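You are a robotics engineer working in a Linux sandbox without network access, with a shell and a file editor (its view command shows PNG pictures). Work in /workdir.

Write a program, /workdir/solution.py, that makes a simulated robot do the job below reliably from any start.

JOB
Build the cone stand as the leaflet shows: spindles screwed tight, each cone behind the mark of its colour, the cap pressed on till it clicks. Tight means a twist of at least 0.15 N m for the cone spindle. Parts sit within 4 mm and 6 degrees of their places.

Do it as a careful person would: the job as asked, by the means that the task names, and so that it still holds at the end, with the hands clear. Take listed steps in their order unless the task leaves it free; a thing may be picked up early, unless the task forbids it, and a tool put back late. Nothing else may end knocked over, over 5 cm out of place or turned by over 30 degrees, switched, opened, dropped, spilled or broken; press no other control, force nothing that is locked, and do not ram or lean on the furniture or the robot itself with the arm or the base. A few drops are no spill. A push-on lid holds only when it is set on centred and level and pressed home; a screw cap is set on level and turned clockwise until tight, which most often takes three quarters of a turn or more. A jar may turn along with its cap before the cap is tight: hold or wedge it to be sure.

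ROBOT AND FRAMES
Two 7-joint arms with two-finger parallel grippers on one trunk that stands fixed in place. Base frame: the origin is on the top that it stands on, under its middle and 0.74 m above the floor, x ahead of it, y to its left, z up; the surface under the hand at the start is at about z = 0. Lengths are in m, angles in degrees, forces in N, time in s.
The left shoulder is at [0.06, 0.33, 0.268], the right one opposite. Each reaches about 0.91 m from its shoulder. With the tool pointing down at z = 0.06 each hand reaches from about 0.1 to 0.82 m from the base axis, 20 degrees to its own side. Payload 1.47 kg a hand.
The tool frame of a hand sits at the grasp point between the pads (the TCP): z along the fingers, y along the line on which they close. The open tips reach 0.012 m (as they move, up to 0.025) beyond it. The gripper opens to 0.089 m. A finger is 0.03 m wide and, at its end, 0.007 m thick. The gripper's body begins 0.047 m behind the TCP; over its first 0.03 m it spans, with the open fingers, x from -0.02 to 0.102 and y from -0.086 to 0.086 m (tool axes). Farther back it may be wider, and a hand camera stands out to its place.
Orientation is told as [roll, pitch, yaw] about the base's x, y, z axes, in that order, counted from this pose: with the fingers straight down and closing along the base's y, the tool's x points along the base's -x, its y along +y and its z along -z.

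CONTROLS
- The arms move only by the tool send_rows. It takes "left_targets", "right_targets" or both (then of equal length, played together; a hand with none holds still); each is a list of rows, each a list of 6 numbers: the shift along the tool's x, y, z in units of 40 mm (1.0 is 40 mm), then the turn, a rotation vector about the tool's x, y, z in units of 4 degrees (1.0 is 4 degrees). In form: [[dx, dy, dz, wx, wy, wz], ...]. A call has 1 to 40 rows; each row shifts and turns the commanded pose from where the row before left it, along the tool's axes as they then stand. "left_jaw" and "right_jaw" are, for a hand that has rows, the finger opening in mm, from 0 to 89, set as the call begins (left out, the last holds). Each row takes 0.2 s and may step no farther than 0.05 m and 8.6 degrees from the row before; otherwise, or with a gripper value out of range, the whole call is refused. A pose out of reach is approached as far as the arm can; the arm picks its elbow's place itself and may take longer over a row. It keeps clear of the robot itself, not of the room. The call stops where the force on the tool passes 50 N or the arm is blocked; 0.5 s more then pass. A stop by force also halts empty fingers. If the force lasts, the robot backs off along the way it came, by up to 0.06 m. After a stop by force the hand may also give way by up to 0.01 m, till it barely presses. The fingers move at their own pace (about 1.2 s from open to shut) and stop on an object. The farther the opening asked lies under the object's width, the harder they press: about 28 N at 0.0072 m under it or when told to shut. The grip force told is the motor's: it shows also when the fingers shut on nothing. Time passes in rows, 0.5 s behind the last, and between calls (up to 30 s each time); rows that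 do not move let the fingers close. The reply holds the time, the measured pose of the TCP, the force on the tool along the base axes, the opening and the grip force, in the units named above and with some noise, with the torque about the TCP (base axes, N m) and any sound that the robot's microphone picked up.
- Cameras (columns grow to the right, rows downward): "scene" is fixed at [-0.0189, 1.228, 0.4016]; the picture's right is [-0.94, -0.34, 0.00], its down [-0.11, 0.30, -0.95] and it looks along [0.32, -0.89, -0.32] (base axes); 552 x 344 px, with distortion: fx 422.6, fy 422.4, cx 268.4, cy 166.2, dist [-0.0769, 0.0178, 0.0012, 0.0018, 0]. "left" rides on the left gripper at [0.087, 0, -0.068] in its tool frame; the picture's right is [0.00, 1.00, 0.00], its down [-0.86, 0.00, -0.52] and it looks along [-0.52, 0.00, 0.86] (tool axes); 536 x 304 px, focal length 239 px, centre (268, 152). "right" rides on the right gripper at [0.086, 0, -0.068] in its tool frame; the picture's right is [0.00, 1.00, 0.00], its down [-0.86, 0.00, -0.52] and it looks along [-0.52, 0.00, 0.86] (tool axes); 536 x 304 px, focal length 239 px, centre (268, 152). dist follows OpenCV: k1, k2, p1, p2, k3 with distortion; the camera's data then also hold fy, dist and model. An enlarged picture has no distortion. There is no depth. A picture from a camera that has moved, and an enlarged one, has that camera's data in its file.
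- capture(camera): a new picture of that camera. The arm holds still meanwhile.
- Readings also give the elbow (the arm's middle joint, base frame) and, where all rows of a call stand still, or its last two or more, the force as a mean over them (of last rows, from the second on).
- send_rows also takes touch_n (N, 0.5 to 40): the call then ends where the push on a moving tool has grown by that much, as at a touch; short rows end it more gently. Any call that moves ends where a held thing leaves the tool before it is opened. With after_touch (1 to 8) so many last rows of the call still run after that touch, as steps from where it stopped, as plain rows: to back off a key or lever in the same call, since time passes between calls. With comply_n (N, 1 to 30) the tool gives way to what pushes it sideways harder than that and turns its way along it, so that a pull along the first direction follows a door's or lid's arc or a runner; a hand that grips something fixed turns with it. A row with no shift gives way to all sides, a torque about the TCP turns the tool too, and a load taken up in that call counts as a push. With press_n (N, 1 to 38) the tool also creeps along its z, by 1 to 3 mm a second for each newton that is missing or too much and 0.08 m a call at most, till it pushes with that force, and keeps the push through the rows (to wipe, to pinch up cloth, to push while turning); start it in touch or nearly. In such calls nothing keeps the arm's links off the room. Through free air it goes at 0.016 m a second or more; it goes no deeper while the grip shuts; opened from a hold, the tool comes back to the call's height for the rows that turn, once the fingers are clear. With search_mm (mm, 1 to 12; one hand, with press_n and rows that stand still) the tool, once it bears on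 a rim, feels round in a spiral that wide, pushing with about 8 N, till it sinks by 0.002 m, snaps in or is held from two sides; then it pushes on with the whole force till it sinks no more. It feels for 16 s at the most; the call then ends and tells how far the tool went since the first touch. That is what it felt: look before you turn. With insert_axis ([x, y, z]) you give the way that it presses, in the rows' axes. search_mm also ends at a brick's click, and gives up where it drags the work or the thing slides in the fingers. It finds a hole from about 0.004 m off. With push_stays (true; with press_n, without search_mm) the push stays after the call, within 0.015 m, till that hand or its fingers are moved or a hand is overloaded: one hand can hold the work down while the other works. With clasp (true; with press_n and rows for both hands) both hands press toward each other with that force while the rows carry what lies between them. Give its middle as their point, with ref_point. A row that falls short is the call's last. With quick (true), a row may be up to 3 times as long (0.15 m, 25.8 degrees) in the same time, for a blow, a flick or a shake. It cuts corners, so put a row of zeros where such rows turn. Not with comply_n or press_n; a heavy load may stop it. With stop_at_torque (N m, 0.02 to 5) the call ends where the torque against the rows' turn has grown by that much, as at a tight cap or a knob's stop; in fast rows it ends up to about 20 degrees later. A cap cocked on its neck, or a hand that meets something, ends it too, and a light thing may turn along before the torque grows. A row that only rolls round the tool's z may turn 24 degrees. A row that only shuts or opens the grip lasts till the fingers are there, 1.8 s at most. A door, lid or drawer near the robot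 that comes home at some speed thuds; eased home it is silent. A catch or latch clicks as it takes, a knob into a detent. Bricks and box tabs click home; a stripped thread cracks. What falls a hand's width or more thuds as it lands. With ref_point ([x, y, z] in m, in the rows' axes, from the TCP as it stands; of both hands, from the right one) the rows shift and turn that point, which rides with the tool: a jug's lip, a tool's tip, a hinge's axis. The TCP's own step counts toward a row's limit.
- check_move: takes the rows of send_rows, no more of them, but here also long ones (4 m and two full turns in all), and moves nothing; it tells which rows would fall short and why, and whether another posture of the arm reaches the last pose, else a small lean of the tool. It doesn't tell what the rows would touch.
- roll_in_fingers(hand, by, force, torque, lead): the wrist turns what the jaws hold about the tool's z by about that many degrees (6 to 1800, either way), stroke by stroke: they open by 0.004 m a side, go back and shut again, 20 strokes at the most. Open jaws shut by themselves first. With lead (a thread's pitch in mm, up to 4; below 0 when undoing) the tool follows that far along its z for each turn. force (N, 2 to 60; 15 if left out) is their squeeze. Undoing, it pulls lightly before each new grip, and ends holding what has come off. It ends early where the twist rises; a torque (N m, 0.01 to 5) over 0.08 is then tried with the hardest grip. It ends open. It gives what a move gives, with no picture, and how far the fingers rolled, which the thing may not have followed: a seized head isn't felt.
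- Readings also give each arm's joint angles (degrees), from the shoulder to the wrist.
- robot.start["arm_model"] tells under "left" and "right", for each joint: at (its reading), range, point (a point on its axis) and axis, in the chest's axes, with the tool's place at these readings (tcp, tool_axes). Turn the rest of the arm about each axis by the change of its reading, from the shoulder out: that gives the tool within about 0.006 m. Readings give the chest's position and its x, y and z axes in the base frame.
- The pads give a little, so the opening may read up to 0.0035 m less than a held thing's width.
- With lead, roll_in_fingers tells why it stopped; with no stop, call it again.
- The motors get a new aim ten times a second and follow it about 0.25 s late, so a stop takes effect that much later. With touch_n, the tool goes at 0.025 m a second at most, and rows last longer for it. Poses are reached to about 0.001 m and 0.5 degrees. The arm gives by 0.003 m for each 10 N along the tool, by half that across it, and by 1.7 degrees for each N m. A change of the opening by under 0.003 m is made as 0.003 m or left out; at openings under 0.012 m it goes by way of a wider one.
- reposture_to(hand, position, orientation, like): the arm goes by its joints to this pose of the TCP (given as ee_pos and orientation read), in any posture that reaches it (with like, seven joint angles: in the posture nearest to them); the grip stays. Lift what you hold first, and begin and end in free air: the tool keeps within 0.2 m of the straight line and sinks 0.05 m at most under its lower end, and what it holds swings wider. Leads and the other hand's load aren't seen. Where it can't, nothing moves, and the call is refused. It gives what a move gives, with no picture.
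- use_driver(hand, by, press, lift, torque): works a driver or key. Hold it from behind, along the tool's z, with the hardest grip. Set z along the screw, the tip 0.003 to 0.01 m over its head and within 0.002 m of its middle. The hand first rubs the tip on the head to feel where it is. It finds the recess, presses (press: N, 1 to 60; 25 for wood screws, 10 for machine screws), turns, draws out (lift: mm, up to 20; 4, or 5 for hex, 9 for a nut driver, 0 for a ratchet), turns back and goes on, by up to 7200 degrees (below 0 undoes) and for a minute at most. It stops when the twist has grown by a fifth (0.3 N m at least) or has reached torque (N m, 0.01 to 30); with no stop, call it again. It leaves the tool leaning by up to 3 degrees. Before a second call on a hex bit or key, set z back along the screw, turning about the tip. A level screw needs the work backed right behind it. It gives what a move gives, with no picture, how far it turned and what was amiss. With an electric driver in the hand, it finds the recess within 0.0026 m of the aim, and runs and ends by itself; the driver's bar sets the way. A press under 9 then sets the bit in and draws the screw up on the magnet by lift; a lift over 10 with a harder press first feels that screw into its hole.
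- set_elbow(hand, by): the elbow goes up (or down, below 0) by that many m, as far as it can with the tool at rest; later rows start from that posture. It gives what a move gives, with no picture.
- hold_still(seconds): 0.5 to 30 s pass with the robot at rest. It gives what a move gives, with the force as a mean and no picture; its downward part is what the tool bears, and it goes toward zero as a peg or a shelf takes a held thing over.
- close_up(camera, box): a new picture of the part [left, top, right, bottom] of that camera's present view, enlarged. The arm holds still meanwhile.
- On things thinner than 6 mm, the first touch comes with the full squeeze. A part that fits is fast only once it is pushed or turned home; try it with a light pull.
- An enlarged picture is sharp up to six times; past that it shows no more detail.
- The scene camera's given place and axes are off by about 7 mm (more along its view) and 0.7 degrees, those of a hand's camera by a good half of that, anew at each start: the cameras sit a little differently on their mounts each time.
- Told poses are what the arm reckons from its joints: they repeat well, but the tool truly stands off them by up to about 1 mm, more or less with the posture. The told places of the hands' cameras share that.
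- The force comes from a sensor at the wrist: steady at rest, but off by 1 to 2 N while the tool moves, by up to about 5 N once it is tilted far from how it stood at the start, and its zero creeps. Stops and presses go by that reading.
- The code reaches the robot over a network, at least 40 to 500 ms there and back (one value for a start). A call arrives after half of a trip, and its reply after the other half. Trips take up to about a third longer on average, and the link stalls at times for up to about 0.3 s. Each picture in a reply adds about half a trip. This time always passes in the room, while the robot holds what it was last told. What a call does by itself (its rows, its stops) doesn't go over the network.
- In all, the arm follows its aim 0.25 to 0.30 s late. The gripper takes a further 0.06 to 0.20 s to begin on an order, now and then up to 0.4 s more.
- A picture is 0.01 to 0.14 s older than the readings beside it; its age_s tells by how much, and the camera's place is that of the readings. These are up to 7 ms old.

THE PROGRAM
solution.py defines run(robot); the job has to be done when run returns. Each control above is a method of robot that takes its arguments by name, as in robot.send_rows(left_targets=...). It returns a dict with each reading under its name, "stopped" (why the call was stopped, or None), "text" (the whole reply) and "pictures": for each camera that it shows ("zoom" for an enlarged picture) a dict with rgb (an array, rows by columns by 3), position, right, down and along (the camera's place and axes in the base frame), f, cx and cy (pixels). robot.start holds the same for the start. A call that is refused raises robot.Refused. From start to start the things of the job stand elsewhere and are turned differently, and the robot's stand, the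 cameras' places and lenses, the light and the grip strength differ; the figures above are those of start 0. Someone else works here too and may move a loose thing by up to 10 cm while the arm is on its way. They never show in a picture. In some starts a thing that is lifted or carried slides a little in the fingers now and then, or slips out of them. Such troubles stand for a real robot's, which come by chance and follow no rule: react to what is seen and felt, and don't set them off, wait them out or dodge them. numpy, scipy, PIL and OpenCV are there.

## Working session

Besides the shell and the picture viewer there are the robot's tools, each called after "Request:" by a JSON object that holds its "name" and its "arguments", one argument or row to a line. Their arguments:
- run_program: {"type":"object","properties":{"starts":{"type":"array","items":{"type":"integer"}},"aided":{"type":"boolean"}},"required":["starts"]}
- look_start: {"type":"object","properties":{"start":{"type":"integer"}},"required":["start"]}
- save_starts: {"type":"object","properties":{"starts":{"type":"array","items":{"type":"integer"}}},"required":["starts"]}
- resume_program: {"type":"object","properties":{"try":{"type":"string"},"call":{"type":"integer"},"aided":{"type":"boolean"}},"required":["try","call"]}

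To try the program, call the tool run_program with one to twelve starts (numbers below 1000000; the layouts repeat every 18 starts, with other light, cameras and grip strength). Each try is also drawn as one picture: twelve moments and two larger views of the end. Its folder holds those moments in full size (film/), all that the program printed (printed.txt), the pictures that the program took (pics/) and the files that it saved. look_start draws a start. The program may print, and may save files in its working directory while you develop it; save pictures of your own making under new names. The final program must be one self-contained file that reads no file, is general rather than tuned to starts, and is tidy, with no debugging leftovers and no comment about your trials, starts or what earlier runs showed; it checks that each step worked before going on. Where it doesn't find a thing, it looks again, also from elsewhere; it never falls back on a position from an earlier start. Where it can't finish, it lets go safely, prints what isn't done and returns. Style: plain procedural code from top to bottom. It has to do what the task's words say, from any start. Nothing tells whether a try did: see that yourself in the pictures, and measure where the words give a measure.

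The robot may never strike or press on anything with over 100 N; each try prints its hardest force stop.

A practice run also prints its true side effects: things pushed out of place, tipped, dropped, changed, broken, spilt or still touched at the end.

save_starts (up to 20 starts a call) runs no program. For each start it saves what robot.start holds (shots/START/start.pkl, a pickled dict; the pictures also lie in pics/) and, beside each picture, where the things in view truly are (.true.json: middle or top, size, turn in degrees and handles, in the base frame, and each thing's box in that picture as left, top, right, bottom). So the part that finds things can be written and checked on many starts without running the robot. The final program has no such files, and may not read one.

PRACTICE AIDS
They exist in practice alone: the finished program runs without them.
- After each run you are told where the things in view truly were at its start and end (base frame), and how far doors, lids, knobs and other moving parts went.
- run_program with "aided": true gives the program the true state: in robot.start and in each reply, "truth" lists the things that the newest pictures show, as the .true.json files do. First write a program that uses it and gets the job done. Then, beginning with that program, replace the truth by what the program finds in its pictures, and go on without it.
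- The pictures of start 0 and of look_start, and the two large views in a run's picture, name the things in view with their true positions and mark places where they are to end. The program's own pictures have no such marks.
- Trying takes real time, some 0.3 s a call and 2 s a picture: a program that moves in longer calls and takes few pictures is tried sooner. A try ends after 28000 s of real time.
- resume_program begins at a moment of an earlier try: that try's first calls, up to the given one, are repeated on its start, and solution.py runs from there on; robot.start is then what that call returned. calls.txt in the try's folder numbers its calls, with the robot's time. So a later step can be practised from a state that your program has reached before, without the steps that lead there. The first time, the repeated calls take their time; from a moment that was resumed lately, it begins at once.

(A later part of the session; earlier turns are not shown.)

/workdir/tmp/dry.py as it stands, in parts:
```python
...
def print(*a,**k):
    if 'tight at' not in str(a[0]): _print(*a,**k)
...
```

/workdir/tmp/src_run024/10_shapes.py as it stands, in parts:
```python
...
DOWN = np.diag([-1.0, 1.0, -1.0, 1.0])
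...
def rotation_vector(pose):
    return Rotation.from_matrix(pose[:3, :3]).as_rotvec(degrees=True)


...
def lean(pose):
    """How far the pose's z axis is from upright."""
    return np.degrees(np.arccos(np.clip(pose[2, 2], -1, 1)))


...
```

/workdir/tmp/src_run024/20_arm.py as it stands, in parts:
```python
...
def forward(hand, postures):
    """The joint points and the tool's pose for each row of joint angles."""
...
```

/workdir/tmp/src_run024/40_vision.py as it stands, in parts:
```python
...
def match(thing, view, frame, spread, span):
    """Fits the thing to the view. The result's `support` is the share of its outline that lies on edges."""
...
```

```bash
cd /workdir && sed -n 255,345p runs/024_start121/log.txt | cut -c1-230; grep -n CHECKPOINT runs/024_start121/log.txt
```

```text
#250 t499 send_r l {targets: 1, jaw: 0.0} p[309.2 150.3 106.2] F[0.2, -0.1, 0.0] M[0.01, 0.05, 0.06] g0.0 q[ 52 -16  0 158 -38 49 -12]  
   match o35 v42 spindle sup 0.94 n 77 share 0.73 d [-0.2  0.2 -0. ] [-0.  -0.  -0.1] at [341.6 297.5  13.3]
#252 t505 send_r l {targets: 22, touch_n: 5} p[337.7 179.5  30.3] F[0.1, -0.2, 0.2] M[0.01, 0.04, 0.06] g0.0 q[ 44  0 -4 158 -58 34  0]  
#253 t508 send_r l {targets: 11, touch_n: 6} p[336.3 223.6  30.7] F[0.1, -0.5, 0.5] M[0.03, 0.03, 0.05] g0.0 q[ 40 -5 -8 164 -65 31 -1]  
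#254 t510 send_r l {targets: 6} p[308.4 191.3 104.9] F[0.2, -0.2, 0.1] M[0.02, 0.05, 0.05] g0.0 q[ 51 -23 -5 164 -42 48 -14]  
#256 t512 send_r l {targets: 8} p[308.6 191.8 399.3] F[0.1, -0.1, 0.4] M[-0.02, 0.05, 0.03] g0.0 q[ 55 -38 -1 126 -28 96 -40]  
#257 t514 send_r l {targets: 1, jaw: 89.0} p[308.7 191.6 399.3] F[0.0, -0.1, 0.0] M[0.0, 0.02, 0.03] g88.8 q[ 55 -38 -1 126 -28 96 -40]  
#258 t516 repost l {like: [12, -10, -5, 103, -1, 87, 0]} p[481.4 283.1 377.9] F[0.0, -0.5, 0.5] M[0.07, -0.03, -0.03] g88.8 q[ 11 -10 -4 103 -1 87  0]  
#259 t517 send_r l {targets: 1} p[481.4 282.8 377.5] F[-0.1, -0.2, 0.2] M[0.02, -0.04, -0.02] g88.8 q[ 11 -10 -4 103 -1 87  0]  
#261 t519 repost l {like: [-15, -23, 0, 115, 0, 88, 48]} p[400.9 421.4 378.1] F[0.4, -0.4, 0.2] M[0.04, 0.05, -0.02] g88.8 q[-14 -24  0 115  0 88 48]  
#262 t520 send_r l {targets: 1} p[401.1 421.2 378. ] F[0.2, -0.5, 0.1] M[0.06, 0.02, -0.02] g88.8 q[-14 -23  0 115  0 88 48]  
#264 t523 repost l {like: [26, -22, 1, 114, 0, 88, -50]} p[377.5 159.9 377.7] F[0.0, -0.1, 0.1] M[0.0, -0.01, -0.02] g88.8 q[ 26 -22  2 114  1 88 -50]  
#265 t524 send_r l {targets: 1} p[377.6 159.9 377.6] F[0.0, -0.2, 0.2] M[0.02, -0.01, -0.02] g88.8 q[ 26 -22  2 114  1 88 -50]  
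#267 t526 repost l {like: [36, -49, 0, 131, 0, 98, -106]} p[234.6 205.6 377. ] F[0.2, 0.0, -0.1] M[-0.01, 0.01, -0.02] g88.8 q[ 37 -50  -1 131  0  98 -106]  
#268 t527 send_r l {targets: 1} p[235.  205.4 377.2] F[0.2, -0.2, 0.0] M[0.03, 0.02, -0.02] g88.8 q[ 37 -50  -1 131  0  98 -106]  
#270 t536 repost l {like: [6, -19, 2, 128, 1, 71, -2]} p[436.1 274.4 279.6] F[-0.2, 0.0, 0.1] M[-0.01, -0.05, -0.02] g88.8 q[ 5 -19  3 128  1 71 -2]  
#271 t537 send_r l {targets: 1} p[435.9 274.2 279.5] F[0.0, -0.1, 0.1] M[0.0, -0.01, -0.02] g88.8 q[ 5 -19  3 128  1 71 -2]  
#273 t540 repost l {like: [-7, -30, 0, 136, 0, 74, 54]} p[384.4 367.6 279.8] F[0.3, -0.1, 0.5] M[0.01, 0.04, -0.02] g88.8 q[ -8 -30  1 136  1 74 53]  
#274 t540 send_r l {targets: 1} p[384.6 367.2 279.8] F[0.2, -0.1, 0.3] M[0.0, 0.03, -0.02] g88.8 q[ -8 -30  1 136  1 74 53]  
#276 t544 repost l {like: [23, -28, 0, 135, 0, 73, -56]} p[366.2 193.9 279.5] F[0.2, -0.1, 0.2] M[0.0, 0.03, -0.02] g88.8 q[ 24 -28  0 135  0 73 -55]  
#277 t545 send_r l {targets: 1} p[366.4 194.1 279.5] F[0.1, -0.1, 0.3] M[0.01, 0.01, -0.02] g88.8 q[ 24 -28  0 135  0 73 -55]  
NOTE found spindle [339.7 331.8  13.3] lean 94
PLAN shove spindle cost 7.3 [329.6 351.6  31.2] [333.5 307.7  31.2] lean 40 [ 25. -28.  12. 172. -45.  52. -22.]
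#279 t562 repost l {like: [32, -45, 8, 165, -35, 71, -39]} p[304.8 304.1 196.2] F[-0.1, -0.3, -0.2] M[0.02, 0.01, 0.05] g88.8 q[ 31 -45  9 165 -35 71 -39]  
#280 t563 send_r l {targets: 3} p[304.5 303.8  96.9] F[-0.2, -0.3, -0.2] M[0.03, 0.01, 0.04] g88.8 q[ 26 -27 11 172 -45 52 -22]  
#281 t565 send_r l {targets: 1, jaw: 0.0} p[304.6 303.6  97. ] F[-0.1, 0.0, -0.1] M[-0.01, 0.02, 0.04] g0.0 q[ 26 -28 11 172 -45 52 -22]  
   match o36 v50 spindle sup 1.00 n 82 share 0.71 d [-0.1  0.3 -0. ] [0. 0. 0.] at [339.6 332.2  13.3]
#283 t571 send_r l {targets: 22, touch_n: 5} p[329.8 352.   30.4] F[0.0, -0.1, 0.2] M[-0.03, 0.04, 0.05] g0.0 q[ 10 -7  7 169 -78 39 -2]  
#284 t574 send_r l {targets: 11, touch_n: 6} p[334.1 307.7  30.6] F[-0.2, 0.5, 0.7] M[-0.05, 0.02, 0.03] g0.0 q[ 15 -3 12 165 -69 42 -2]  
#285 t576 send_r l {targets: 6} p[308.6 263.5  95.7] F[0.2, -0.2, 0.3] M[-0.01, 0.06, 0.06] g0.0 q[ 27 -20 17 166 -42 54 -18]  
#287 t578 send_r l {targets: 8} p[308.6 263.3 399.5] F[0.0, 0.1, -0.2] M[-0.01, 0.01, 0.04] g0.0 q[ 30 -41 13 130 -30 98 -54]  
#288 t580 send_r l {targets: 1, jaw: 89.0} p[308.7 263.3 399.6] F[-0.1, 0.0, 0.0] M[-0.03, 0.02, 0.03] g88.8 q[ 30 -41 13 130 -30 98 -54]  
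#289 t582 repost l {like: [24, -7, -7, 99, -1, 87, 0]} p[483.4 204.4 377. ] F[-0.2, 0.1, -0.2] M[-0.03, -0.03, -0.02] g88.8 q[22 -6 -5 99 0 87 0]  
#290 t583 send_r l {targets: 1} p[483.1 204.5 377.1] F[-0.3, 0.0, 0.2] M[-0.02, -0.04, -0.02] g88.8 q[ 22 -6 -5 100  0 87  0]  
#292 t585 repost l {like: [-2, -20, -2, 113, -1, 88, 50]} p[428.2 355.3 377.5] F[0.0, -0.1, -0.3] M[0.0, -0.01, -0.02] g88.8 q[ -2 -20 -1 113  0 88 49]  
#293 t586 send_r l {targets: 1} p[428.1 355.1 377.7] F[-0.2, 0.0, 0.1] M[-0.02, -0.03, -0.02] g88.8 q[ -2 -20 -2 113  0 88 49]  
#295 t589 repost l {like: [39, -19, -1, 111, 0, 87, -50]} p[360.4 102.2 377.4] F[0.0, -0.1, 0.2] M[0.01, 0.0, -0.02] g88.8 q[ 37 -19  0 111  0 88 -50]  
#296 t590 send_r l {targets: 1} p[360.4 102.2 377.4] F[0.2, 0.0, 0.2] M[-0.01, 0.02, -0.02] g88.8 q[ 37 -19  0 111  0 88 -50]  
#298 t592 repost l {like: [45, -46, -1, 130, 0, 97, -108]} p[227.2 171.5 377.4] F[0.4, 0.0, 0.0] M[-0.02, 0.03, -0.02] g88.8 q[ 45 -46  -1 130  -1  97 -108]  
#299 t593 send_r l {targets: 1} p[227.2 171.4 377.4] F[0.1, -0.2, 0.2] M[0.02, 0.0, -0.01] g88.8 q[ 45 -46  -1 130  -1  97 -108]  
#301 t602 repost l {like: [13, -17, 3, 126, 1, 71, -2]} p[434.2 226.7 279.1] F[0.1, 0.0, 0.1] M[-0.02, 0.01, -0.02] g88.8 q[ 13 -17  2 126  1 71 -2]  
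#302 t603 send_r l {targets: 1} p[434.  226.5 279.3] F[0.0, 0.1, 0.1] M[-0.02, -0.01, -0.02] g88.8 q[ 13 -17  2 126  1 71 -2]  
#304 t605 repost l {like: [-1, -28, 1, 135, 1, 73, 54]} p[393.8 324.7 279.2] F[-0.1, 0.0, 0.0] M[-0.01, -0.03, -0.02] g88.8 q[ -1 -28  2 135  1 73 54]  
#305 t606 send_r l {targets: 1} p[394.  324.6 279.4] F[-0.2, 0.1, 0.0] M[-0.02, -0.05, -0.02] g88.8 q[ -1 -28  2 135  1 73 53]  
#307 t609 repost l {like: [31, -26, 0, 134, 0, 73, -56]} p[354.5 155.  279.3] F[-0.2, 0.2, 0.0] M[-0.04, -0.04, -0.02] g88.8 q[ 32 -26 -1 134 -1 73 -55]  
#308 t610 send_r l {targets: 1} p[354.5 155.1 279.3] F[-0.2, 0.1, 0.0] M[-0.03, -0.03, -0.02] g88.8 q[ 32 -26 -1 134 -1 73 -55]  
NOTE found spindle [343.2 295.1  13.3] lean 94
PLAN pick spindle left tilt 90 cost 8.5 at [343.2 295.1  13.3] lean 94 [ -47.  -38.   46.  160. -135.  -34.   53.]
#310 t630 repost l {like: [6, -33, 12, 138, -49, 31, -16]} p[518.2 229.2 420. ] F[-0.4, -0.3, -0.4] M[0.03, -0.03, 0.13] g88.8 q[ 6 -33 12 138 -49 31 -17]  
#311 t632 repost l {like: [-20, -40, 25, 143, -97, -12, 21]} p[490.6 171.1 393.7] F[-0.2, -0.4, -0.4] M[0.01, -0.03, 0.2] g88.8 q[-19 -39 24 144 -97 -11 21]  
#312 t634 repost l {like: [-46, -46, 38, 148, -146, -54, 60]} p[306.8 278.7 213. ] F[-0.3, 0.0, 0.2] M[-0.01, -0.02, 0.01] g88.8 q[ -47 -46  38 148 -146 -54  59]  
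#313 t635 send_r l {targets: 3} p[306.2 278.7 112.3] F[-0.1, 0.0, 0.0] M[-0.01, -0.01, 0.02] g88.8 q[ -46 -37  46 160 -137 -33  54]  
#314 t637 send_r l {targets: 1, jaw: 38.0} p[306.3 278.6 112.5] F[-0.1, -0.1, 0.0] M[0.01, -0.01, 0.03] g38.4 q[ -45 -37  46 160 -137 -33  54]  
   match o37 v59 spindle sup 0.97 n 107 share 1.00 d [-0.3 -0.4  0. ] [ 0.  -0.   0.2] at [342.8 294.7  13.3]
#318 t640 send_r l {targets: 8, touch_n: 5} p[320.4 280.1  75.7] F[-0.3, 0.2, 0.1] M[-0.03, -0.03, 0.01] g38.4 q[ -50 -26  52 160 -134 -22  51]  
   match o38 v60 spindle sup 0.96 n 106 share 1.00 d [-0.2 -0.4  0. ] [-0.  0.  0.] at [342.5 294.3  13.3]
#320 t644 send_r l {targets: 15, touch_n: 5} p[335.2 282.9  33.1] F[-0.3, 0.1, 0.1] M[-0.01, -0.04, 0.02] g38.4 q[ -64 -12  66 160 -132  -8  46]  
   match o39 v61 spindle sup 0.92 n 103 share 1.00 d [0. 1. 0.] [-0.  0.  0.] at [342.5 295.3  13.3]
#322 t646 send_r l {targets: 1, jaw: 0.0} p[335.3 282.9  33.2] F[-0.5, 0.2, 0.2] M[-0.03, -0.05, 0.02] g23.9 q[ -63 -12  66 160 -132  -8  46]  
#323 t648 send_r l {targets: 8, touch_n: 15} p[335.8 283.   73.1] F[-0.1, -0.1, -0.3] M[0.02, -0.01, 0.02] g23.9 q[ -55 -23  56 157 -136 -20  52]  
DETOUR to [273.2 174.9  13.3] lean 94 cost 9.9 [ 39. -20.  -0. 165.  -4.  38. -38.]
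#325 t651 send_r l {targets: 4} p[335.6 282.9 223.2] F[-0.1, 0.0, -0.3] M[0.0, -0.01, 0.03] g23.9 q[ -54 -42  42 143 -144 -54  58]  
#326 t652 repost l {like: [-23, -59, 17, 155, -123, -34, 42]} p[372.9 215.2 325.9] F[-0.2, -0.4, -1.1] M[0.02, -0.11, 0.17] g23.9 q[ -24 -60  17 155 -122 -35  42]  
#327 reposture_to {'like': [15, -63, 6, 163, -58, 20, -12]} REFUSED the robot refused: it found no way there; nothing moved
#328 reposture_to {'like': [-1, -52, 11, 151, -84, 4, 15]} REFUSED the robot refused: it found no way there; nothing moved
#329 reposture_to {'like': [-1, -52, 11, 149, -84, 7, 15]} REFUSED the robot refused: it found no way there; nothing moved
#330 t654 send_r l {targets: 1} p[372.7 215.7 343.1] F[-0.4, -0.4, -1.0] M[0.02, -0.08, 0.15] g23.9 q[ -26 -59  18 152 -124 -38  43]  
#331 reposture_to {'like': [-6, -52, 13, 145, -82, 4, 15]} REFUSED the robot refused: it found no way there; nothing moved
#332 t655 send_r l {targets: 2} p[372.8 215.8 382.9] F[-0.3, -0.4, -0.8] M[0.03, -0.06, 0.15] g23.9 q[ -31 -58  18 144 -127 -45  47]  
#333 reposture_to {'like': [-9, -51, 13, 137, -85, 1, 18]} REFUSED the robot refused: it found no way there; nothing moved
#334 t656 send_r l {targets: 2} p[373.2 215.7 423.2] F[-0.8, -0.2, -0.5] M[0.03, -0.06, 0.15] g23.9 q[ -35 -56  18 136 -129 -50  50]  
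#335 t658 repost l {like: [-16, -50, 14, 130, -98, -12, 29]} p[441.7 183.7 620.8] F[-0.1, -0.6, -1.1] M[-0.04, -0.07, 0.25] g23.9 q[ -14 -50  13 129 -102 -11  32]  
#336 reposture_to {'like': [1, -45, 10, 125, -65, 25, 4]} REFUSED the robot refused: it found no way there; nothing moved
#337 reposture_to {'like': [3, -43, 9, 121, -68, 28, 7]} REFUSED the robot refused: it found no way there; nothing moved
#338 reposture_to {'like': [3, -42, 9, 118, -68, 30, 7]} REFUSED the robot refused: it found no way there; nothing moved
#339 reposture_to {'like': [4, -40, 9, 114, -69, 33, 7]} REFUSED the robot refused: it found no way there; nothing moved
PRINT Trouble: no clear way for the left hand.
   match o40 v62 spindle sup 0.90 n 82 share 0.81 d [ 0.2 -0.   0.1] [0.  0.1 0. ] at [464.9 191.9 621.3]
DETOUR to [449.7 194.9  13.3] lean 94 cost 5.7 [ 27.   5.  -5. 139.  -5.  37. -74.]
#341 reposture_to {'like': [10, -27, 0, 132, -54, 19, -21]} REFUSED the robot refused: it found no way there; nothing moved
#342 reposture_to {'like': [5, -28, 6, 130, -54, 23, -21]} REFUSED the robot refused: it found no way there; nothing moved
#343 reposture_to {'like': [7, -30, 4, 128, -54, 27, -21]} REFUSED the robot refused: it found no way there; nothing moved
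#344 reposture_to {'like': [8, -31, 3, 126, -54, 30, -21]} REFUSED the robot refused: it found no way there; nothing moved
#345 reposture_to {'like': [3, -31, 8, 123, -52, 33, -22]} REFUSED the robot refused: it found no way there; nothing moved
#346 reposture_to {'like': [4, -31, 7, 119, -52, 36, -22]} REFUSED the robot refused: it found no way there; nothing moved
#347 reposture_to {'like': [-2, -37, 8, 120, -69, 22, -4]} REFUSED the robot refused: it found no way there; nothing moved
#348 reposture_to {'like': [0, -36, 7, 117, -69, 24, -4]} REFUSED the robot refused: it found no way there; nothing moved
#349 reposture_to {'like': [-2, -35, 10, 114, -70, 27, -4]} REFUSED the robot refused: it found no way there; nothing moved
#350 reposture_to {'like': [8, -33, -1, 109, -70, 30, -4]} REFUSED the robot refused: it found no way there; nothing moved
#351 reposture_to {'like': [3, -31, 5, 103, -71, 35, -4]} REFUSED the robot refused: it found no way there; nothing moved
PRINT Trouble: no clear way for the left hand.
40:CHECKPOINT 45 surveyed real 228
70:CHECKPOINT 74 done dish real 388
101:CHECKPOINT 103 done dish real 459
157:CHECKPOINT 158 before tighten real 707
248:CHECKPOINT 244 done spindle real 975
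```

View /workdir/runs/024_start121/film.png

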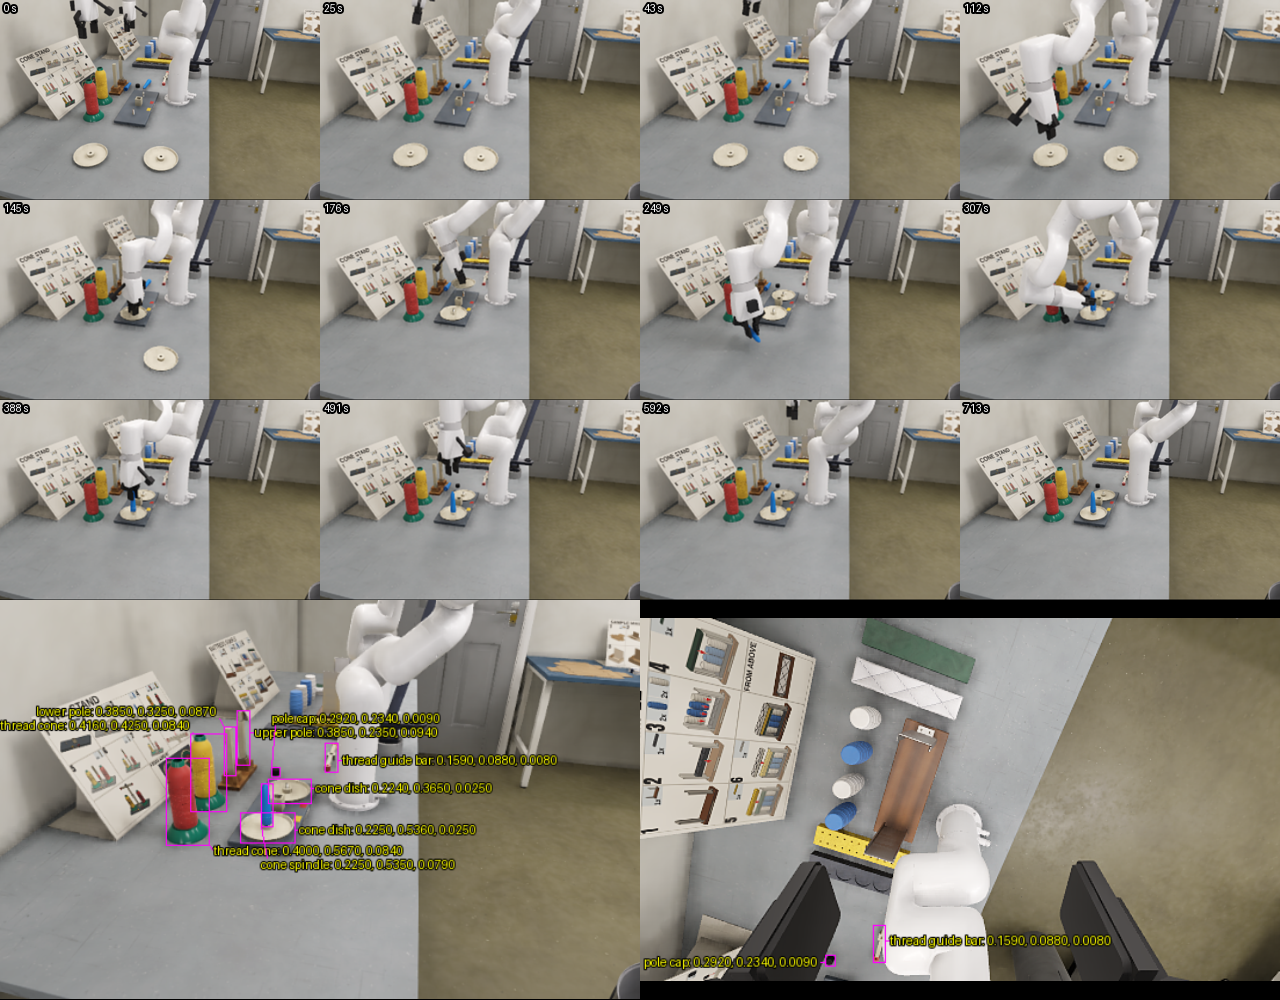

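```bash
cd /workdir && cat > tmp/rf.py <<'EOF'
exec(open('/workdir/dev/off.py').read())
import re
rows=[]
for f in sorted(glob.glob('/workdir/runs/02*/log.txt')):
    q={};g={};last='left'
    for l in open(f):
        m=re.match(r'#(\d+) t\d+ (\w+) ([lr]) (\{.*?\}) p\[(.*?)\].* g([\d.]+) q\[(.*?)\]',l)
        if m:
            h={'l':'left','r':'right'}[m[3]];qq=np.array(m[7].split(),float)
            if m[2]=='repost' and h in q:
                rows.append((f.split('/')[3],int(m[1]),h,q[h],np.array(eval(m[4][7:-1]),float),True,g[h],qq))
            q[h]=qq;g[h]=float(m[6]);last=h
        m=re.match(r"#(\d+) reposture_to \{'like': (\[.*?\])\} REFUSED (.*)",l)
        if m and last in q: rows.append((f.split('/')[3],int(m[1]),last,q[last],np.array(eval(m[2]),float),False,g[last],None))
print(len(rows),sum(not r[5] for r in rows))
def feat(r):
    way=np.linspace(r[3],r[4],30);P=forward(r[2],way)[1];p=P[:,:3,3]
    d=p[-1]-p[0];u=d/max(norm(d),1e-6);dev=norm(np.cross(p-p[0],u),axis=1).max()
    return dict(dev=dev,sink=min(p[0,2],p[-1,2])-p[:,2].min(),rot=norm(rotation_vector(inv(P[0])@P[-1])),dist=norm(d),lean0=lean(P[0]@DOWN),lean1=lean(P[-1]@DOWN),leanmax=max(lean(x@DOWN) for x in P),z0=p[0,2],z1=p[-1,2],x1=p[-1,0],y1=p[-1,1])
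seen=set()
for r in rows:
    if not r[5]:
        k=(r[0],tuple((r[3]/8).round()),tuple((r[4]/15).round()))
        if k in seen: continue
        seen.add(k)
        print(r[0],r[1],r[2][0],r[3].astype(int),r[4].astype(int),'g',r[6],{a:round(float(b),2) for a,b in feat(r).items()})
print('accepted with lean>70')
for r in rows:
    if r[5]:
        F=feat(r)
        if F['leanmax']>70: print(r[0],r[1],r[2][0],r[3].astype(int),r[4].astype(int),'g',r[6],{a:round(float(b),2) for a,b in F.items()})
EOF
python3 tmp/rf.py | sed 's/  */ /g; s/_start/s/' | tr -d "'" | cut -c1-250 | head -90
```

```text
5012 227
020s37 238 l [ 100 49 -113 127 10 112 54] [ 27 -8 -43 130 9 121 75] g 18.4 {dev: 0.06, sink: 0.06, rot: 44.33, dist: 0.05, lean0: 46.16, lean1: 66.6, leanmax: 70.92, z0: 0.27, z1: 0.27, x1: 0.22, y1: 0.34}
020s37 239 l [ 100 49 -113 127 10 112 54] [-21 -3 -12 131 21 122 42] g 18.4 {dev: 0.08, sink: 0.08, rot: 74.03, dist: 0.03, lean0: 46.16, lean1: 72.95, leanmax: 77.64, z0: 0.27, z1: 0.27, x1: 0.24, y1: 0.34}
020s37 240 l [ 100 49 -113 127 10 112 54] [-51 -11 2 134 22 118 20] g 18.4 {dev: 0.09, sink: 0.09, rot: 83.22, dist: 0.05, lean0: 46.16, lean1: 64.34, leanmax: 75.44, z0: 0.27, z1: 0.27, x1: 0.23, y1: 0.39}
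020s41 295 l [ -70 13 99 127 16 65 -116] [-12 -3 46 126 6 93 -87] g 20.3 {dev: 0.03, sink: 0.03, rot: 46.09, dist: 0.13, lean0: 28.74, lean1: 37.03, leanmax: 37.03, z0: 0.19, z1: 0.19, x1: 0.28, y1: 0.15}
020s41 296 l [ -70 13 99 127 16 65 -116] [ 23 -4 19 134 -13 102 -51] g 20.3 {dev: 0.06, sink: 0.06, rot: 83.67, dist: 0.21, lean0: 28.74, lean1: 53.96, leanmax: 53.96, z0: 0.19, z1: 0.2, x1: 0.25, y1: 0.24}
020s41 297 l [ -70 13 99 127 16 65 -116] [ 48 -6 -3 143 -23 104 -16] g 20.3 {dev: 0.08, sink: 0.07, rot: 111.27, dist: 0.27, lean0: 28.74, lean1: 64.27, leanmax: 64.27, z0: 0.19, z1: 0.19, x1: 0.24, y1: 0.3}
020s41 299 l [ -75 16 105 125 13 68 -112] [-19 -4 54 122 5 99 -87] g 20.3 {dev: 0.04, sink: 0.04, rot: 47.95, dist: 0.13, lean0: 28.66, lean1: 38.61, leanmax: 38.61, z0: 0.22, z1: 0.22, x1: 0.28, y1: 0.15}
020s41 300 l [ -75 16 105 125 13 68 -112] [ 7 -5 35 132 -13 106 -53] g 20.3 {dev: 0.07, sink: 0.06, rot: 85.02, dist: 0.21, lean0: 28.66, lean1: 56.07, leanmax: 56.07, z0: 0.22, z1: 0.22, x1: 0.25, y1: 0.24}
020s41 301 l [ -75 16 105 125 13 68 -112] [ 49 -9 -3 142 -23 109 -18] g 20.3 {dev: 0.09, sink: 0.09, rot: 111.13, dist: 0.27, lean0: 28.66, lean1: 65.33, leanmax: 65.33, z0: 0.22, z1: 0.22, x1: 0.23, y1: 0.3}
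021s57 247 l [ 107 45 -106 129 8 109 67] [ 41 -8 -49 132 6 116 80] g 19.9 {dev: 0.05, sink: 0.04, rot: 43.89, dist: 0.04, lean0: 51.45, lean1: 63.78, leanmax: 67.86, z0: 0.24, z1: 0.25, x1: 0.23, y1: 0.32}
021s60 227 l [ 109 52 -107 130 4 116 66] [ 46 -3 -50 130 4 125 78] g 20.0 {dev: 0.04, sink: 0.04, rot: 48.54, dist: 0.03, lean0: 59.55, lean1: 73.32, leanmax: 77.27, z0: 0.27, z1: 0.27, x1: 0.21, y1: 0.32}
022s73 153 l [ 103 50 -112 131 11 108 55] [ 27 -9 -42 135 7 117 75] g 18.0 {dev: 0.06, sink: 0.06, rot: 44.86, dist: 0.06, lean0: 46.04, lean1: 66.47, leanmax: 71.55, z0: 0.25, z1: 0.25, x1: 0.21, y1: 0.33}
022s75 172 l [ 108 45 -106 129 8 109 67] [ 41 -8 -49 132 6 116 80] g 19.9 {dev: 0.05, sink: 0.04, rot: 44.25, dist: 0.04, lean0: 51.45, lean1: 63.78, leanmax: 67.86, z0: 0.24, z1: 0.25, x1: 0.23, y1: 0.32}
022s77 190 l [ 73 -5 -36 127 7 103 88] [ 140 46 -102 140 1 104 80] g 23.5 {dev: 0.06, sink: 0.06, rot: 47.14, dist: 0.12, lean0: 46.99, lean1: 63.21, leanmax: 66.67, z0: 0.22, z1: 0.22, x1: 0.22, y1: 0.28}
022s77 192 l [ 73 -8 -35 122 7 109 90] [137 35 -98 132 -4 118 86] g 23.5 {dev: 0.05, sink: 0.05, rot: 49.87, dist: 0.11, lean0: 45.87, lean1: 71.41, leanmax: 71.88, z0: 0.26, z1: 0.26, x1: 0.2, y1: 0.26}
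022s77 194 l [ 72 -9 -33 117 7 116 92] [133 34 -98 125 -8 124 82] g 23.5 {dev: 0.06, sink: 0.05, rot: 48.38, dist: 0.09, lean0: 46.88, lean1: 72.54, leanmax: 72.84, z0: 0.3, z1: 0.3, x1: 0.22, y1: 0.25}
022s77 196 l [ 71 -10 -32 111 8 122 94] [128 34 -98 117 -11 129 78] g 23.5 {dev: 0.06, sink: 0.06, rot: 48.12, dist: 0.09, lean0: 46.26, lean1: 71.63, leanmax: 71.78, z0: 0.34, z1: 0.34, x1: 0.23, y1: 0.24}
022s77 198 l [ 74 -10 -35 105 9 128 95] [121 33 -96 108 -13 134 75] g 23.5 {dev: 0.06, sink: 0.06, rot: 47.27, dist: 0.08, lean0: 46.81, lean1: 70.04, leanmax: 70.04, z0: 0.38, z1: 0.38, x1: 0.25, y1: 0.23}
022s82 685 r [-14 -50 0 172 1 58 58] [-63 -94 47 175 48 97 78] g 88.9 {dev: 0.02, sink: 0.0, rot: 64.71, dist: 0.05, lean0: 0.85, lean1: 0.74, leanmax: 1.74, z0: 0.13, z1: 0.13, x1: 0.22, y1: -0.37}
022s82 688 r [-40 -69 13 156 14 91 69] [-70 -83 28 157 29 103 78] g 88.9 {dev: 0.01, sink: 0.0, rot: 33.41, dist: 0.02, lean0: 2.36, lean1: 0.49, leanmax: 2.36, z0: 0.27, z1: 0.25, x1: 0.22, y1: -0.37}
022s82 690 r [-40 -68 12 152 12 94 70] [-69 -78 24 150 25 106 80] g 88.9 {dev: 0.01, sink: 0.0, rot: 32.4, dist: 0.01, lean0: 1.67, lean1: 0.8, leanmax: 1.67, z0: 0.29, z1: 0.29, x1: 0.22, y1: -0.37}
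022s86 404 l [ 58 26 -114 127 -4 72 105] [ 44 -7 -63 122 -21 107 74] g 20.4 {dev: 0.05, sink: 0.04, rot: 80.35, dist: 0.17, lean0: 28.43, lean1: 47.56, leanmax: 47.56, z0: 0.24, z1: 0.24, x1: 0.28, y1: 0.5}
022s86 406 l [ 58 28 -117 122 -3 78 102] [ 47 -7 -64 115 -21 113 70] g 20.4 {dev: 0.05, sink: 0.05, rot: 84.13, dist: 0.18, lean0: 28.35, lean1: 46.87, leanmax: 46.87, z0: 0.28, z1: 0.28, x1: 0.29, y1: 0.5}
022s86 408 l [ 58 28 -119 116 -4 84 100] [ 53 -4 -71 107 -21 119 66] g 20.4 {dev: 0.04, sink: 0.04, rot: 83.84, dist: 0.18, lean0: 28.73, lean1: 47.61, leanmax: 47.61, z0: 0.32, z1: 0.33, x1: 0.3, y1: 0.51}
022s86 410 l [ 58 27 -120 109 -5 90 98] [ 56 3 -78 99 -20 123 57] g 20.4 {dev: 0.03, sink: 0.03, rot: 83.6, dist: 0.17, lean0: 28.52, lean1: 47.91, leanmax: 47.91, z0: 0.36, z1: 0.37, x1: 0.31, y1: 0.52}
022s89 512 l [ 73 -74 24 175 23 79 11] [ 37 -94 45 176 46 97 78] g 88.7 {dev: 0.0, sink: 0.0, rot: 102.24, dist: 0.04, lean0: 0.65, lean1: 0.75, leanmax: 0.75, z0: 0.15, z1: 0.13, x1: 0.08, y1: 0.17}
022s89 514 l [ 67 -70 15 154 15 94 10] [ 31 -80 24 153 24 104 80] g 88.7 {dev: 0.0, sink: 0.0, rot: 101.72, dist: 0.04, lean0: 1.47, lean1: 0.83, leanmax: 1.47, z0: 0.28, z1: 0.28, x1: 0.08, y1: 0.17}
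023s100 128 r [-83 40 106 133 -11 78 -50] [-26 4 61 124 4 99 -58] g 20.8 {dev: 0.04, sink: 0.04, rot: 35.33, dist: 0.08, lean0: 31.68, lean1: 45.54, leanmax: 45.86, z0: 0.19, z1: 0.19, x1: 0.26, y1: -0.16}
023s103 397 l [ 63 4 -33 105 -28 124 -4] [ 100 58 -109 133 -19 88 16] g 20.1 {dev: 0.09, sink: 0.09, rot: 70.41, dist: 0.19, lean0: 59.77, lean1: 73.21, leanmax: 76.89, z0: 0.34, z1: 0.35, x1: 0.31, y1: 0.47}
023s103 400 l [ 96 43 -100 118 -28 108 16] [ 110 82 -134 153 -11 67 66] g 20.1 {dev: 0.01, sink: 0.01, rot: 89.14, dist: 0.13, lean0: 77.57, lean1: 65.65, leanmax: 77.57, z0: 0.38, z1: 0.39, x1: 0.24, y1: 0.51}
023s103 402 l [ 97 42 -104 114 -32 110 11] [ 108 79 -138 148 -14 69 63] g 20.1 {dev: 0.01, sink: 0.01, rot: 88.32, dist: 0.13, lean0: 77.44, lean1: 64.97, leanmax: 77.44, z0: 0.43, z1: 0.42, x1: 0.23, y1: 0.51}
023s103 404 l [ 97 42 -106 110 -35 113 6] [ 105 76 -142 142 -16 71 60] g 20.1 {dev: 0.01, sink: 0.01, rot: 89.6, dist: 0.13, lean0: 78.29, lean1: 64.14, leanmax: 78.29, z0: 0.46, z1: 0.46, x1: 0.23, y1: 0.52}
023s90 458 l [ 103 30 -113 118 -5 84 104] [ 56 2 -66 107 -6 118 82] g 49.3 {dev: 0.04, sink: 0.04, rot: 53.99, dist: 0.09, lean0: 33.59, lean1: 46.44, leanmax: 46.44, z0: 0.3, z1: 0.3, x1: 0.33, y1: 0.4}
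023s95 220 l [ 79 10 -32 104 -10 93 150] [ 49 -11 -3 140 -23 113 -20] g 20.8 {dev: 0.01, sink: 0.01, rot: 175.18, dist: 0.27, lean0: 29.68, lean1: 65.42, leanmax: 65.42, z0: 0.24, z1: 0.24, x1: 0.23, y1: 0.3}
023s98 206 r [ 73 -3 3 143 1 30 -5] [78 27 -2 99 0 74 -3] g 40.3 {dev: 0.0, sink: 0.0, rot: 30.03, dist: 0.06, lean0: 10.01, lean1: 20.01, leanmax: 20.01, z0: 0.12, z1: 0.11, x1: 0.18, y1: 0.14}
023s98 309 r [-103 37 102 129 -2 110 -43] [-47 -2 54 127 0 117 -51] g 19.9 {dev: 0.03, sink: 0.03, rot: 33.59, dist: 0.02, lean0: 57.49, lean1: 62.84, leanmax: 66.49, z0: 0.24, z1: 0.24, x1: 0.24, y1: -0.31}
024s109 380 l [ 103 50 -112 132 11 108 55] [ 34 -10 -48 135 7 117 76] g 17.9 {dev: 0.05, sink: 0.05, rot: 44.38, dist: 0.06, lean0: 46.6, lean1: 66.69, leanmax: 71.07, z0: 0.25, z1: 0.25, x1: 0.21, y1: 0.33}
024s116 83 r [ 57 5 11 122 1 57 5] [76 33 2 89 3 68 21] g 40.3 {dev: 0.01, sink: 0.0, rot: 9.67, dist: 0.15, lean0: 4.3, lean1: 10.68, leanmax: 10.68, z0: 0.16, z1: 0.11, x1: 0.17, y1: 0.23}
024s116 86 r [ 57 2 11 119 2 63 4] [77 29 0 82 4 79 21] g 40.3 {dev: 0.01, sink: 0.0, rot: 10.51, dist: 0.14, lean0: 4.5, lean1: 10.71, leanmax: 10.71, z0: 0.2, z1: 0.19, x1: 0.17, y1: 0.23}
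024s116 89 r [49 14 23 96 4 77 12] [78 28 -1 76 4 85 21] g 40.3 {dev: 0.01, sink: 0.0, rot: 8.35, dist: 0.08, lean0: 11.03, lean1: 9.64, leanmax: 11.23, z0: 0.25, z1: 0.24, x1: 0.17, y1: 0.23}
024s120 310 l [-30 -36 -32 144 -26 40 13] [ 69 17 -114 111 13 84 -16] g 20.4 {dev: 0.12, sink: 0.12, rot: 44.66, dist: 0.2, lean0: 29.26, lean1: 7.94, leanmax: 29.26, z0: 0.3, z1: 0.29, x1: 0.39, y1: 0.58}
024s121 327 l [ -24 -60 17 155 -122 -35 42] [ 15 -63 6 163 -58 20 -12] g 23.9 {dev: 0.03, sink: 0.0, rot: 19.44, dist: 0.09, lean0: 60.0, lean1: 71.63, leanmax: 81.6, z0: 0.33, z1: 0.41, x1: 0.41, y1: 0.22}
024s121 328 l [ -24 -60 17 155 -122 -35 42] [ -1 -52 11 151 -84 4 15] g 23.9 {dev: 0.02, sink: 0.0, rot: 25.23, dist: 0.15, lean0: 60.0, lean1: 80.81, leanmax: 80.97, z0: 0.33, z1: 0.46, x1: 0.45, y1: 0.2}
024s121 331 l [ -26 -59 18 152 -124 -38 43] [ -6 -52 13 145 -82 4 15] g 23.9 {dev: 0.02, sink: 0.0, rot: 33.54, dist: 0.2, lean0: 58.47, lean1: 86.5, leanmax: 86.5, z0: 0.34, z1: 0.52, x1: 0.46, y1: 0.21}
024s121 333 l [ -31 -58 18 144 -127 -45 47] [ -9 -51 13 137 -85 1 18] g 23.9 {dev: 0.03, sink: 0.0, rot: 38.77, dist: 0.23, lean0: 58.26, lean1: 93.31, leanmax: 93.31, z0: 0.38, z1: 0.6, x1: 0.46, y1: 0.2}
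024s121 336 l [ -14 -50 13 129 -102 -11 32] [ 1 -45 10 125 -65 25 4] g 23.9 {dev: 0.03, sink: 0.0, rot: 25.66, dist: 0.09, lean0: 95.84, lean1: 91.24, leanmax: 100.22, z0: 0.63, z1: 0.68, x1: 0.47, y1: 0.25}
024s121 337 l [ -14 -50 13 129 -102 -11 32] [ 3 -43 9 121 -68 28 7] g 23.9 {dev: 0.03, sink: 0.0, rot: 27.63, dist: 0.11, lean0: 95.84, lean1: 93.0, leanmax: 101.29, z0: 0.63, z1: 0.7, x1: 0.47, y1: 0.26}
024s121 341 l [ -14 -50 13 129 -102 -11 32] [ 10 -27 0 132 -54 19 -21] g 23.9 {dev: 0.04, sink: 0.0, rot: 34.02, dist: 0.21, lean0: 95.84, lean1: 64.56, leanmax: 95.84, z0: 0.63, z1: 0.47, x1: 0.57, y1: 0.25}
024s121 342 l [ -14 -50 13 129 -102 -11 32] [ 5 -28 6 130 -54 23 -21] g 23.9 {dev: 0.04, sink: 0.0, rot: 34.22, dist: 0.2, lean0: 95.84, lean1: 66.3, leanmax: 95.88, z0: 0.63, z1: 0.49, x1: 0.56, y1: 0.25}
024s121 344 l [ -14 -50 13 129 -102 -11 32] [ 8 -31 3 126 -54 30 -21] g 23.9 {dev: 0.05, sink: 0.0, rot: 34.61, dist: 0.17, lean0: 95.84, lean1: 69.04, leanmax: 96.79, z0: 0.63, z1: 0.54, x1: 0.55, y1: 0.28}
024s121 345 l [ -14 -50 13 129 -102 -11 32] [ 3 -31 8 123 -52 33 -22] g 23.9 {dev: 0.05, sink: 0.0, rot: 35.74, dist: 0.16, lean0: 95.84, lean1: 70.35, leanmax: 97.28, z0: 0.63, z1: 0.56, x1: 0.55, y1: 0.28}
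024s121 346 l [ -14 -50 13 129 -102 -11 32] [ 4 -31 7 119 -52 36 -22] g 23.9 {dev: 0.06, sink: 0.0, rot: 35.71, dist: 0.15, lean0: 95.84, lean1: 72.16, leanmax: 98.21, z0: 0.63, z1: 0.59, x1: 0.54, y1: 0.29}
024s121 347 l [ -14 -50 13 129 -102 -11 32] [ -2 -37 8 120 -69 22 -4] g 23.9 {dev: 0.03, sink: 0.0, rot: 23.52, dist: 0.13, lean0: 95.84, lean1: 90.27, leanmax: 99.05, z0: 0.63, z1: 0.67, x1: 0.51, y1: 0.28}
024s121 348 l [ -14 -50 13 129 -102 -11 32] [ 0 -36 7 117 -69 24 -4] g 23.9 {dev: 0.03, sink: 0.0, rot: 23.97, dist: 0.14, lean0: 95.84, lean1: 91.31, leanmax: 99.94, z0: 0.63, z1: 0.69, x1: 0.51, y1: 0.28}
024s121 349 l [ -14 -50 13 129 -102 -11 32] [ -2 -35 10 114 -70 27 -4] g 23.9 {dev: 0.03, sink: 0.0, rot: 25.56, dist: 0.15, lean0: 95.84, lean1: 93.07, leanmax: 100.85, z0: 0.63, z1: 0.71, x1: 0.51, y1: 0.28}
024s121 350 l [ -14 -50 13 129 -102 -11 32] [ 8 -33 -1 109 -70 30 -4] g 23.9 {dev: 0.04, sink: 0.0, rot: 29.32, dist: 0.2, lean0: 95.84, lean1: 92.24, leanmax: 102.3, z0: 0.63, z1: 0.74, x1: 0.51, y1: 0.33}
024s121 351 l [ -14 -50 13 129 -102 -11 32] [ 3 -31 5 103 -71 35 -4] g 23.9 {dev: 0.03, sink: 0.0, rot: 32.65, dist: 0.22, lean0: 95.84, lean1: 95.65, leanmax: 104.29, z0: 0.63, z1: 0.78, x1: 0.5, y1: 0.33}
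024s121 365 l [ -14 -50 13 129 -102 -11 32] [ 1 -34 15 132 -69 13 -14] g 23.9 {dev: 0.02, sink: 0.0, rot: 22.08, dist: 0.13, lean0: 95.84, lean1: 78.59, leanmax: 95.84, z0: 0.63, z1: 0.53, x1: 0.52, y1: 0.16}
024s121 366 l [ -14 -50 13 129 -102 -11 32] [-12 -25 23 131 -54 17 -40] g 23.9 {dev: 0.03, sink: 0.0, rot: 42.66, dist: 0.23, lean0: 95.84, lean1: 65.78, leanmax: 95.84, z0: 0.63, z1: 0.45, x1: 0.58, y1: 0.22}
024s121 367 l [ -14 -50 13 129 -102 -11 32] [ 9 -27 2 130 -54 21 -40] g 23.9 {dev: 0.04, sink: 0.0, rot: 37.32, dist: 0.2, lean0: 95.84, lean1: 65.74, leanmax: 95.85, z0: 0.63, z1: 0.48, x1: 0.57, y1: 0.24}
024s121 368 l [ -14 -50 13 129 -102 -11 32] [ 1 -28 9 128 -52 24 -42] g 23.9 {dev: 0.04, sink: 0.0, rot: 39.64, dist: 0.19, lean0: 95.84, lean1: 67.36, leanmax: 95.97, z0: 0.63, z1: 0.5, x1: 0.57, y1: 0.26}
024s121 369 l [ -14 -50 13 129 -102 -11 32] [ 3 -29 7 125 -52 27 -42] g 23.9 {dev: 0.05, sink: 0.0, rot: 38.36, dist: 0.17, lean0: 95.84, lean1: 69.39, leanmax: 96.47, z0: 0.63, z1: 0.54, x1: 0.56, y1: 0.27}
024s121 370 l [ -14 -50 13 129 -102 -11 32] [ 5 -30 6 123 -53 30 -42] g 23.9 {dev: 0.05, sink: 0.0, rot: 38.18, dist: 0.16, lean0: 95.84, lean1: 70.94, leanmax: 97.04, z0: 0.63, z1: 0.56, x1: 0.55, y1: 0.27}
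024s121 372 l [ -14 -50 13 129 -102 -11 32] [ 4 -29 8 115 -53 37 -42] g 23.9 {dev: 0.06, sink: 0.0, rot: 38.88, dist: 0.15, lean0: 95.84, lean1: 73.99, leanmax: 98.69, z0: 0.63, z1: 0.62, x1: 0.55, y1: 0.28}
024s121 373 l [ -14 -50 13 129 -102 -11 32] [ -3 -36 10 117 -68 23 -18] g 23.9 {dev: 0.03, sink: 0.0, rot: 24.89, dist: 0.13, lean0: 95.84, lean1: 91.7, leanmax: 99.79, z0: 0.63, z1: 0.69, x1: 0.51, y1: 0.27}
024s121 375 l [ -14 -50 13 129 -102 -11 32] [-22 -33 29 110 -69 28 -18] g 23.9 {dev: 0.02, sink: 0.0, rot: 35.12, dist: 0.13, lean0: 95.84, lean1: 95.61, leanmax: 101.05, z0: 0.63, z1: 0.7, x1: 0.53, y1: 0.23}
024s121 376 l [ -14 -50 13 129 -102 -11 32] [ 0 -31 7 104 -70 32 -18] g 23.9 {dev: 0.03, sink: 0.0, rot: 30.8, dist: 0.21, lean0: 95.84, lean1: 95.91, leanmax: 103.73, z0: 0.63, z1: 0.77, x1: 0.51, y1: 0.31}
024s121 382 l [ -14 -50 13 129 -102 -11 32] [ 3 -29 8 125 -52 27 -42] g 23.9 {dev: 0.05, sink: 0.0, rot: 38.2, dist: 0.17, lean0: 95.84, lean1: 69.53, leanmax: 96.45, z0: 0.63, z1: 0.54, x1: 0.56, y1: 0.26}
024s121 391 l [ -14 -50 13 129 -102 -11 32] [-30 -31 8 132 -65 5 45] g 23.9 {dev: 0.03, sink: 0.0, rot: 69.78, dist: 0.32, lean0: 95.84, lean1: 77.05, leanmax: 95.84, z0: 0.63, z1: 0.53, x1: 0.55, y1: 0.46}
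024s121 392 l [ -14 -50 13 129 -102 -11 32] [-30 -32 9 131 -67 8 46] g 23.9 {dev: 0.03, sink: 0.0, rot: 68.67, dist: 0.31, lean0: 95.84, lean1: 78.31, leanmax: 95.84, z0: 0.63, z1: 0.54, x1: 0.54, y1: 0.46}
024s121 394 l [ -14 -50 13 129 -102 -11 32] [-28 -35 7 129 -67 12 46] g 23.9 {dev: 0.03, sink: 0.0, rot: 69.39, dist: 0.3, lean0: 95.84, lean1: 82.01, leanmax: 95.96, z0: 0.63, z1: 0.58, x1: 0.52, y1: 0.47}
024s121 395 l [ -14 -50 13 129 -102 -11 32] [-30 -36 9 127 -67 14 46] g 23.9 {dev: 0.03, sink: 0.0, rot: 68.87, dist: 0.3, lean0: 95.84, lean1: 84.48, leanmax: 96.37, z0: 0.63, z1: 0.6, x1: 0.51, y1: 0.47}
024s121 396 l [ -14 -50 13 129 -102 -11 32] [-29 -36 7 126 -66 16 46] g 23.9 {dev: 0.04, sink: 0.0, rot: 71.81, dist: 0.31, lean0: 95.84, lean1: 84.42, leanmax: 96.76, z0: 0.63, z1: 0.61, x1: 0.51, y1: 0.49}
024s121 400 l [ -14 -50 13 129 -102 -11 32] [-24 -35 4 115 -68 26 48] g 23.9 {dev: 0.04, sink: 0.0, rot: 76.22, dist: 0.34, lean0: 95.84, lean1: 90.55, leanmax: 100.45, z0: 0.63, z1: 0.7, x1: 0.48, y1: 0.51}
024s121 401 l [ -14 -50 13 129 -102 -11 32] [-22 -34 2 112 -68 29 48] g 23.9 {dev: 0.05, sink: 0.0, rot: 78.85, dist: 0.36, lean0: 95.84, lean1: 90.73, leanmax: 101.36, z0: 0.63, z1: 0.72, x1: 0.47, y1: 0.52}
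024s121 402 l [ -14 -50 13 129 -102 -11 32] [-27 -32 6 107 -68 32 48] g 23.9 {dev: 0.05, sink: 0.0, rot: 80.02, dist: 0.37, lean0: 95.84, lean1: 93.03, leanmax: 102.66, z0: 0.63, z1: 0.75, x1: 0.46, y1: 0.53}
024s121 403 l [ -14 -50 13 129 -102 -11 32] [-30 -28 9 99 -67 35 48] g 23.9 {dev: 0.05, sink: 0.0, rot: 81.94, dist: 0.39, lean0: 95.84, lean1: 95.11, leanmax: 104.4, z0: 0.63, z1: 0.79, x1: 0.47, y1: 0.53}
024s121 414 l [ -14 -50 13 129 -102 -11 32] [-35 -35 12 116 -66 25 46] g 23.9 {dev: 0.04, sink: 0.0, rot: 74.74, dist: 0.34, lean0: 95.84, lean1: 90.5, leanmax: 99.75, z0: 0.63, z1: 0.69, x1: 0.48, y1: 0.51}
024s121 419 l [ -14 -50 13 129 -102 -11 32] [-43 -21 8 132 -54 13 -26] g 23.9 {dev: 0.07, sink: 0.0, rot: 63.3, dist: 0.49, lean0: 95.84, lean1: 62.24, leanmax: 95.84, z0: 0.63, z1: 0.43, x1: 0.51, y1: 0.62}
024s121 420 l [ -14 -50 13 129 -102 -11 32] [-38 -23 4 131 -55 17 -26] g 23.9 {dev: 0.07, sink: 0.0, rot: 64.26, dist: 0.48, lean0: 95.84, lean1: 63.32, leanmax: 95.84, z0: 0.63, z1: 0.45, x1: 0.5, y1: 0.62}
024s121 421 l [ -14 -50 13 129 -102 -11 32] [-24 -26 -10 130 -55 20 -26] g 23.9 {dev: 0.08, sink: 0.0, rot: 63.31, dist: 0.48, lean0: 95.84, lean1: 63.71, leanmax: 95.91, z0: 0.63, z1: 0.47, x1: 0.48, y1: 0.64}
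024s121 422 l [ -14 -50 13 129 -102 -11 32] [-44 -27 9 128 -53 23 -27] g 23.9 {dev: 0.08, sink: 0.0, rot: 68.86, dist: 0.47, lean0: 95.84, lean1: 67.2, leanmax: 95.89, z0: 0.63, z1: 0.5, x1: 0.47, y1: 0.64}
024s121 423 l [ -14 -50 13 129 -102 -11 32] [-40 -28 6 126 -53 26 -27] g 23.9 {dev: 0.08, sink: 0.0, rot: 69.0, dist: 0.47, lean0: 95.84, lean1: 68.25, leanmax: 96.23, z0: 0.63, z1: 0.52, x1: 0.47, y1: 0.64}
024s121 424 l [ -14 -50 13 129 -102 -11 32] [-43 -29 9 123 -54 30 -27] g 23.9 {dev: 0.08, sink: 0.0, rot: 72.01, dist: 0.46, lean0: 95.84, lean1: 70.96, leanmax: 96.77, z0: 0.63, z1: 0.55, x1: 0.46, y1: 0.64}
024s121 427 l [ -14 -50 13 129 -102 -11 32] [-29 -35 7 118 -70 23 -7] g 23.9 {dev: 0.04, sink: 0.0, rot: 51.54, dist: 0.33, lean0: 95.84, lean1: 90.11, leanmax: 99.14, z0: 0.63, z1: 0.68, x1: 0.49, y1: 0.51}
024s121 428 l [ -14 -50 13 129 -102 -11 32] [-32 -34 10 115 -71 26 -7] g 23.9 {dev: 0.04, sink: 0.0, rot: 54.69, dist: 0.34, lean0: 95.84, lean1: 91.92, leanmax: 99.99, z0: 0.63, z1: 0.7, x1: 0.49, y1: 0.51}
024s121 429 l [ -14 -50 13 129 -102 -11 32] [-29 -33 8 112 -71 29 -7] g 23.9 {dev: 0.05, sink: 0.0, rot: 55.9, dist: 0.35, lean0: 95.84, lean1: 92.45, leanmax: 100.99, z0: 0.63, z1: 0.72, x1: 0.48, y1: 0.52}
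024s121 431 l [ -14 -50 13 129 -102 -11 32] [-34 -28 10 98 -69 34 -9] g 23.9 {dev: 0.06, sink: 0.0, rot: 62.35, dist: 0.4, lean0: 95.84, lean1: 97.59, leanmax: 105.11, z0: 0.63, z1: 0.8, x1: 0.46, y1: 0.54}
024s121 433 l [ -14 -50 13 129 -102 -11 32] [-42 -21 7 132 -54 13 -26] g 23.9 {dev: 0.07, sink: 0.0, rot: 63.14, dist: 0.49, lean0: 95.84, lean1: 62.2, leanmax: 95.84, z0: 0.63, z1: 0.43, x1: 0.51, y1: 0.62}
```

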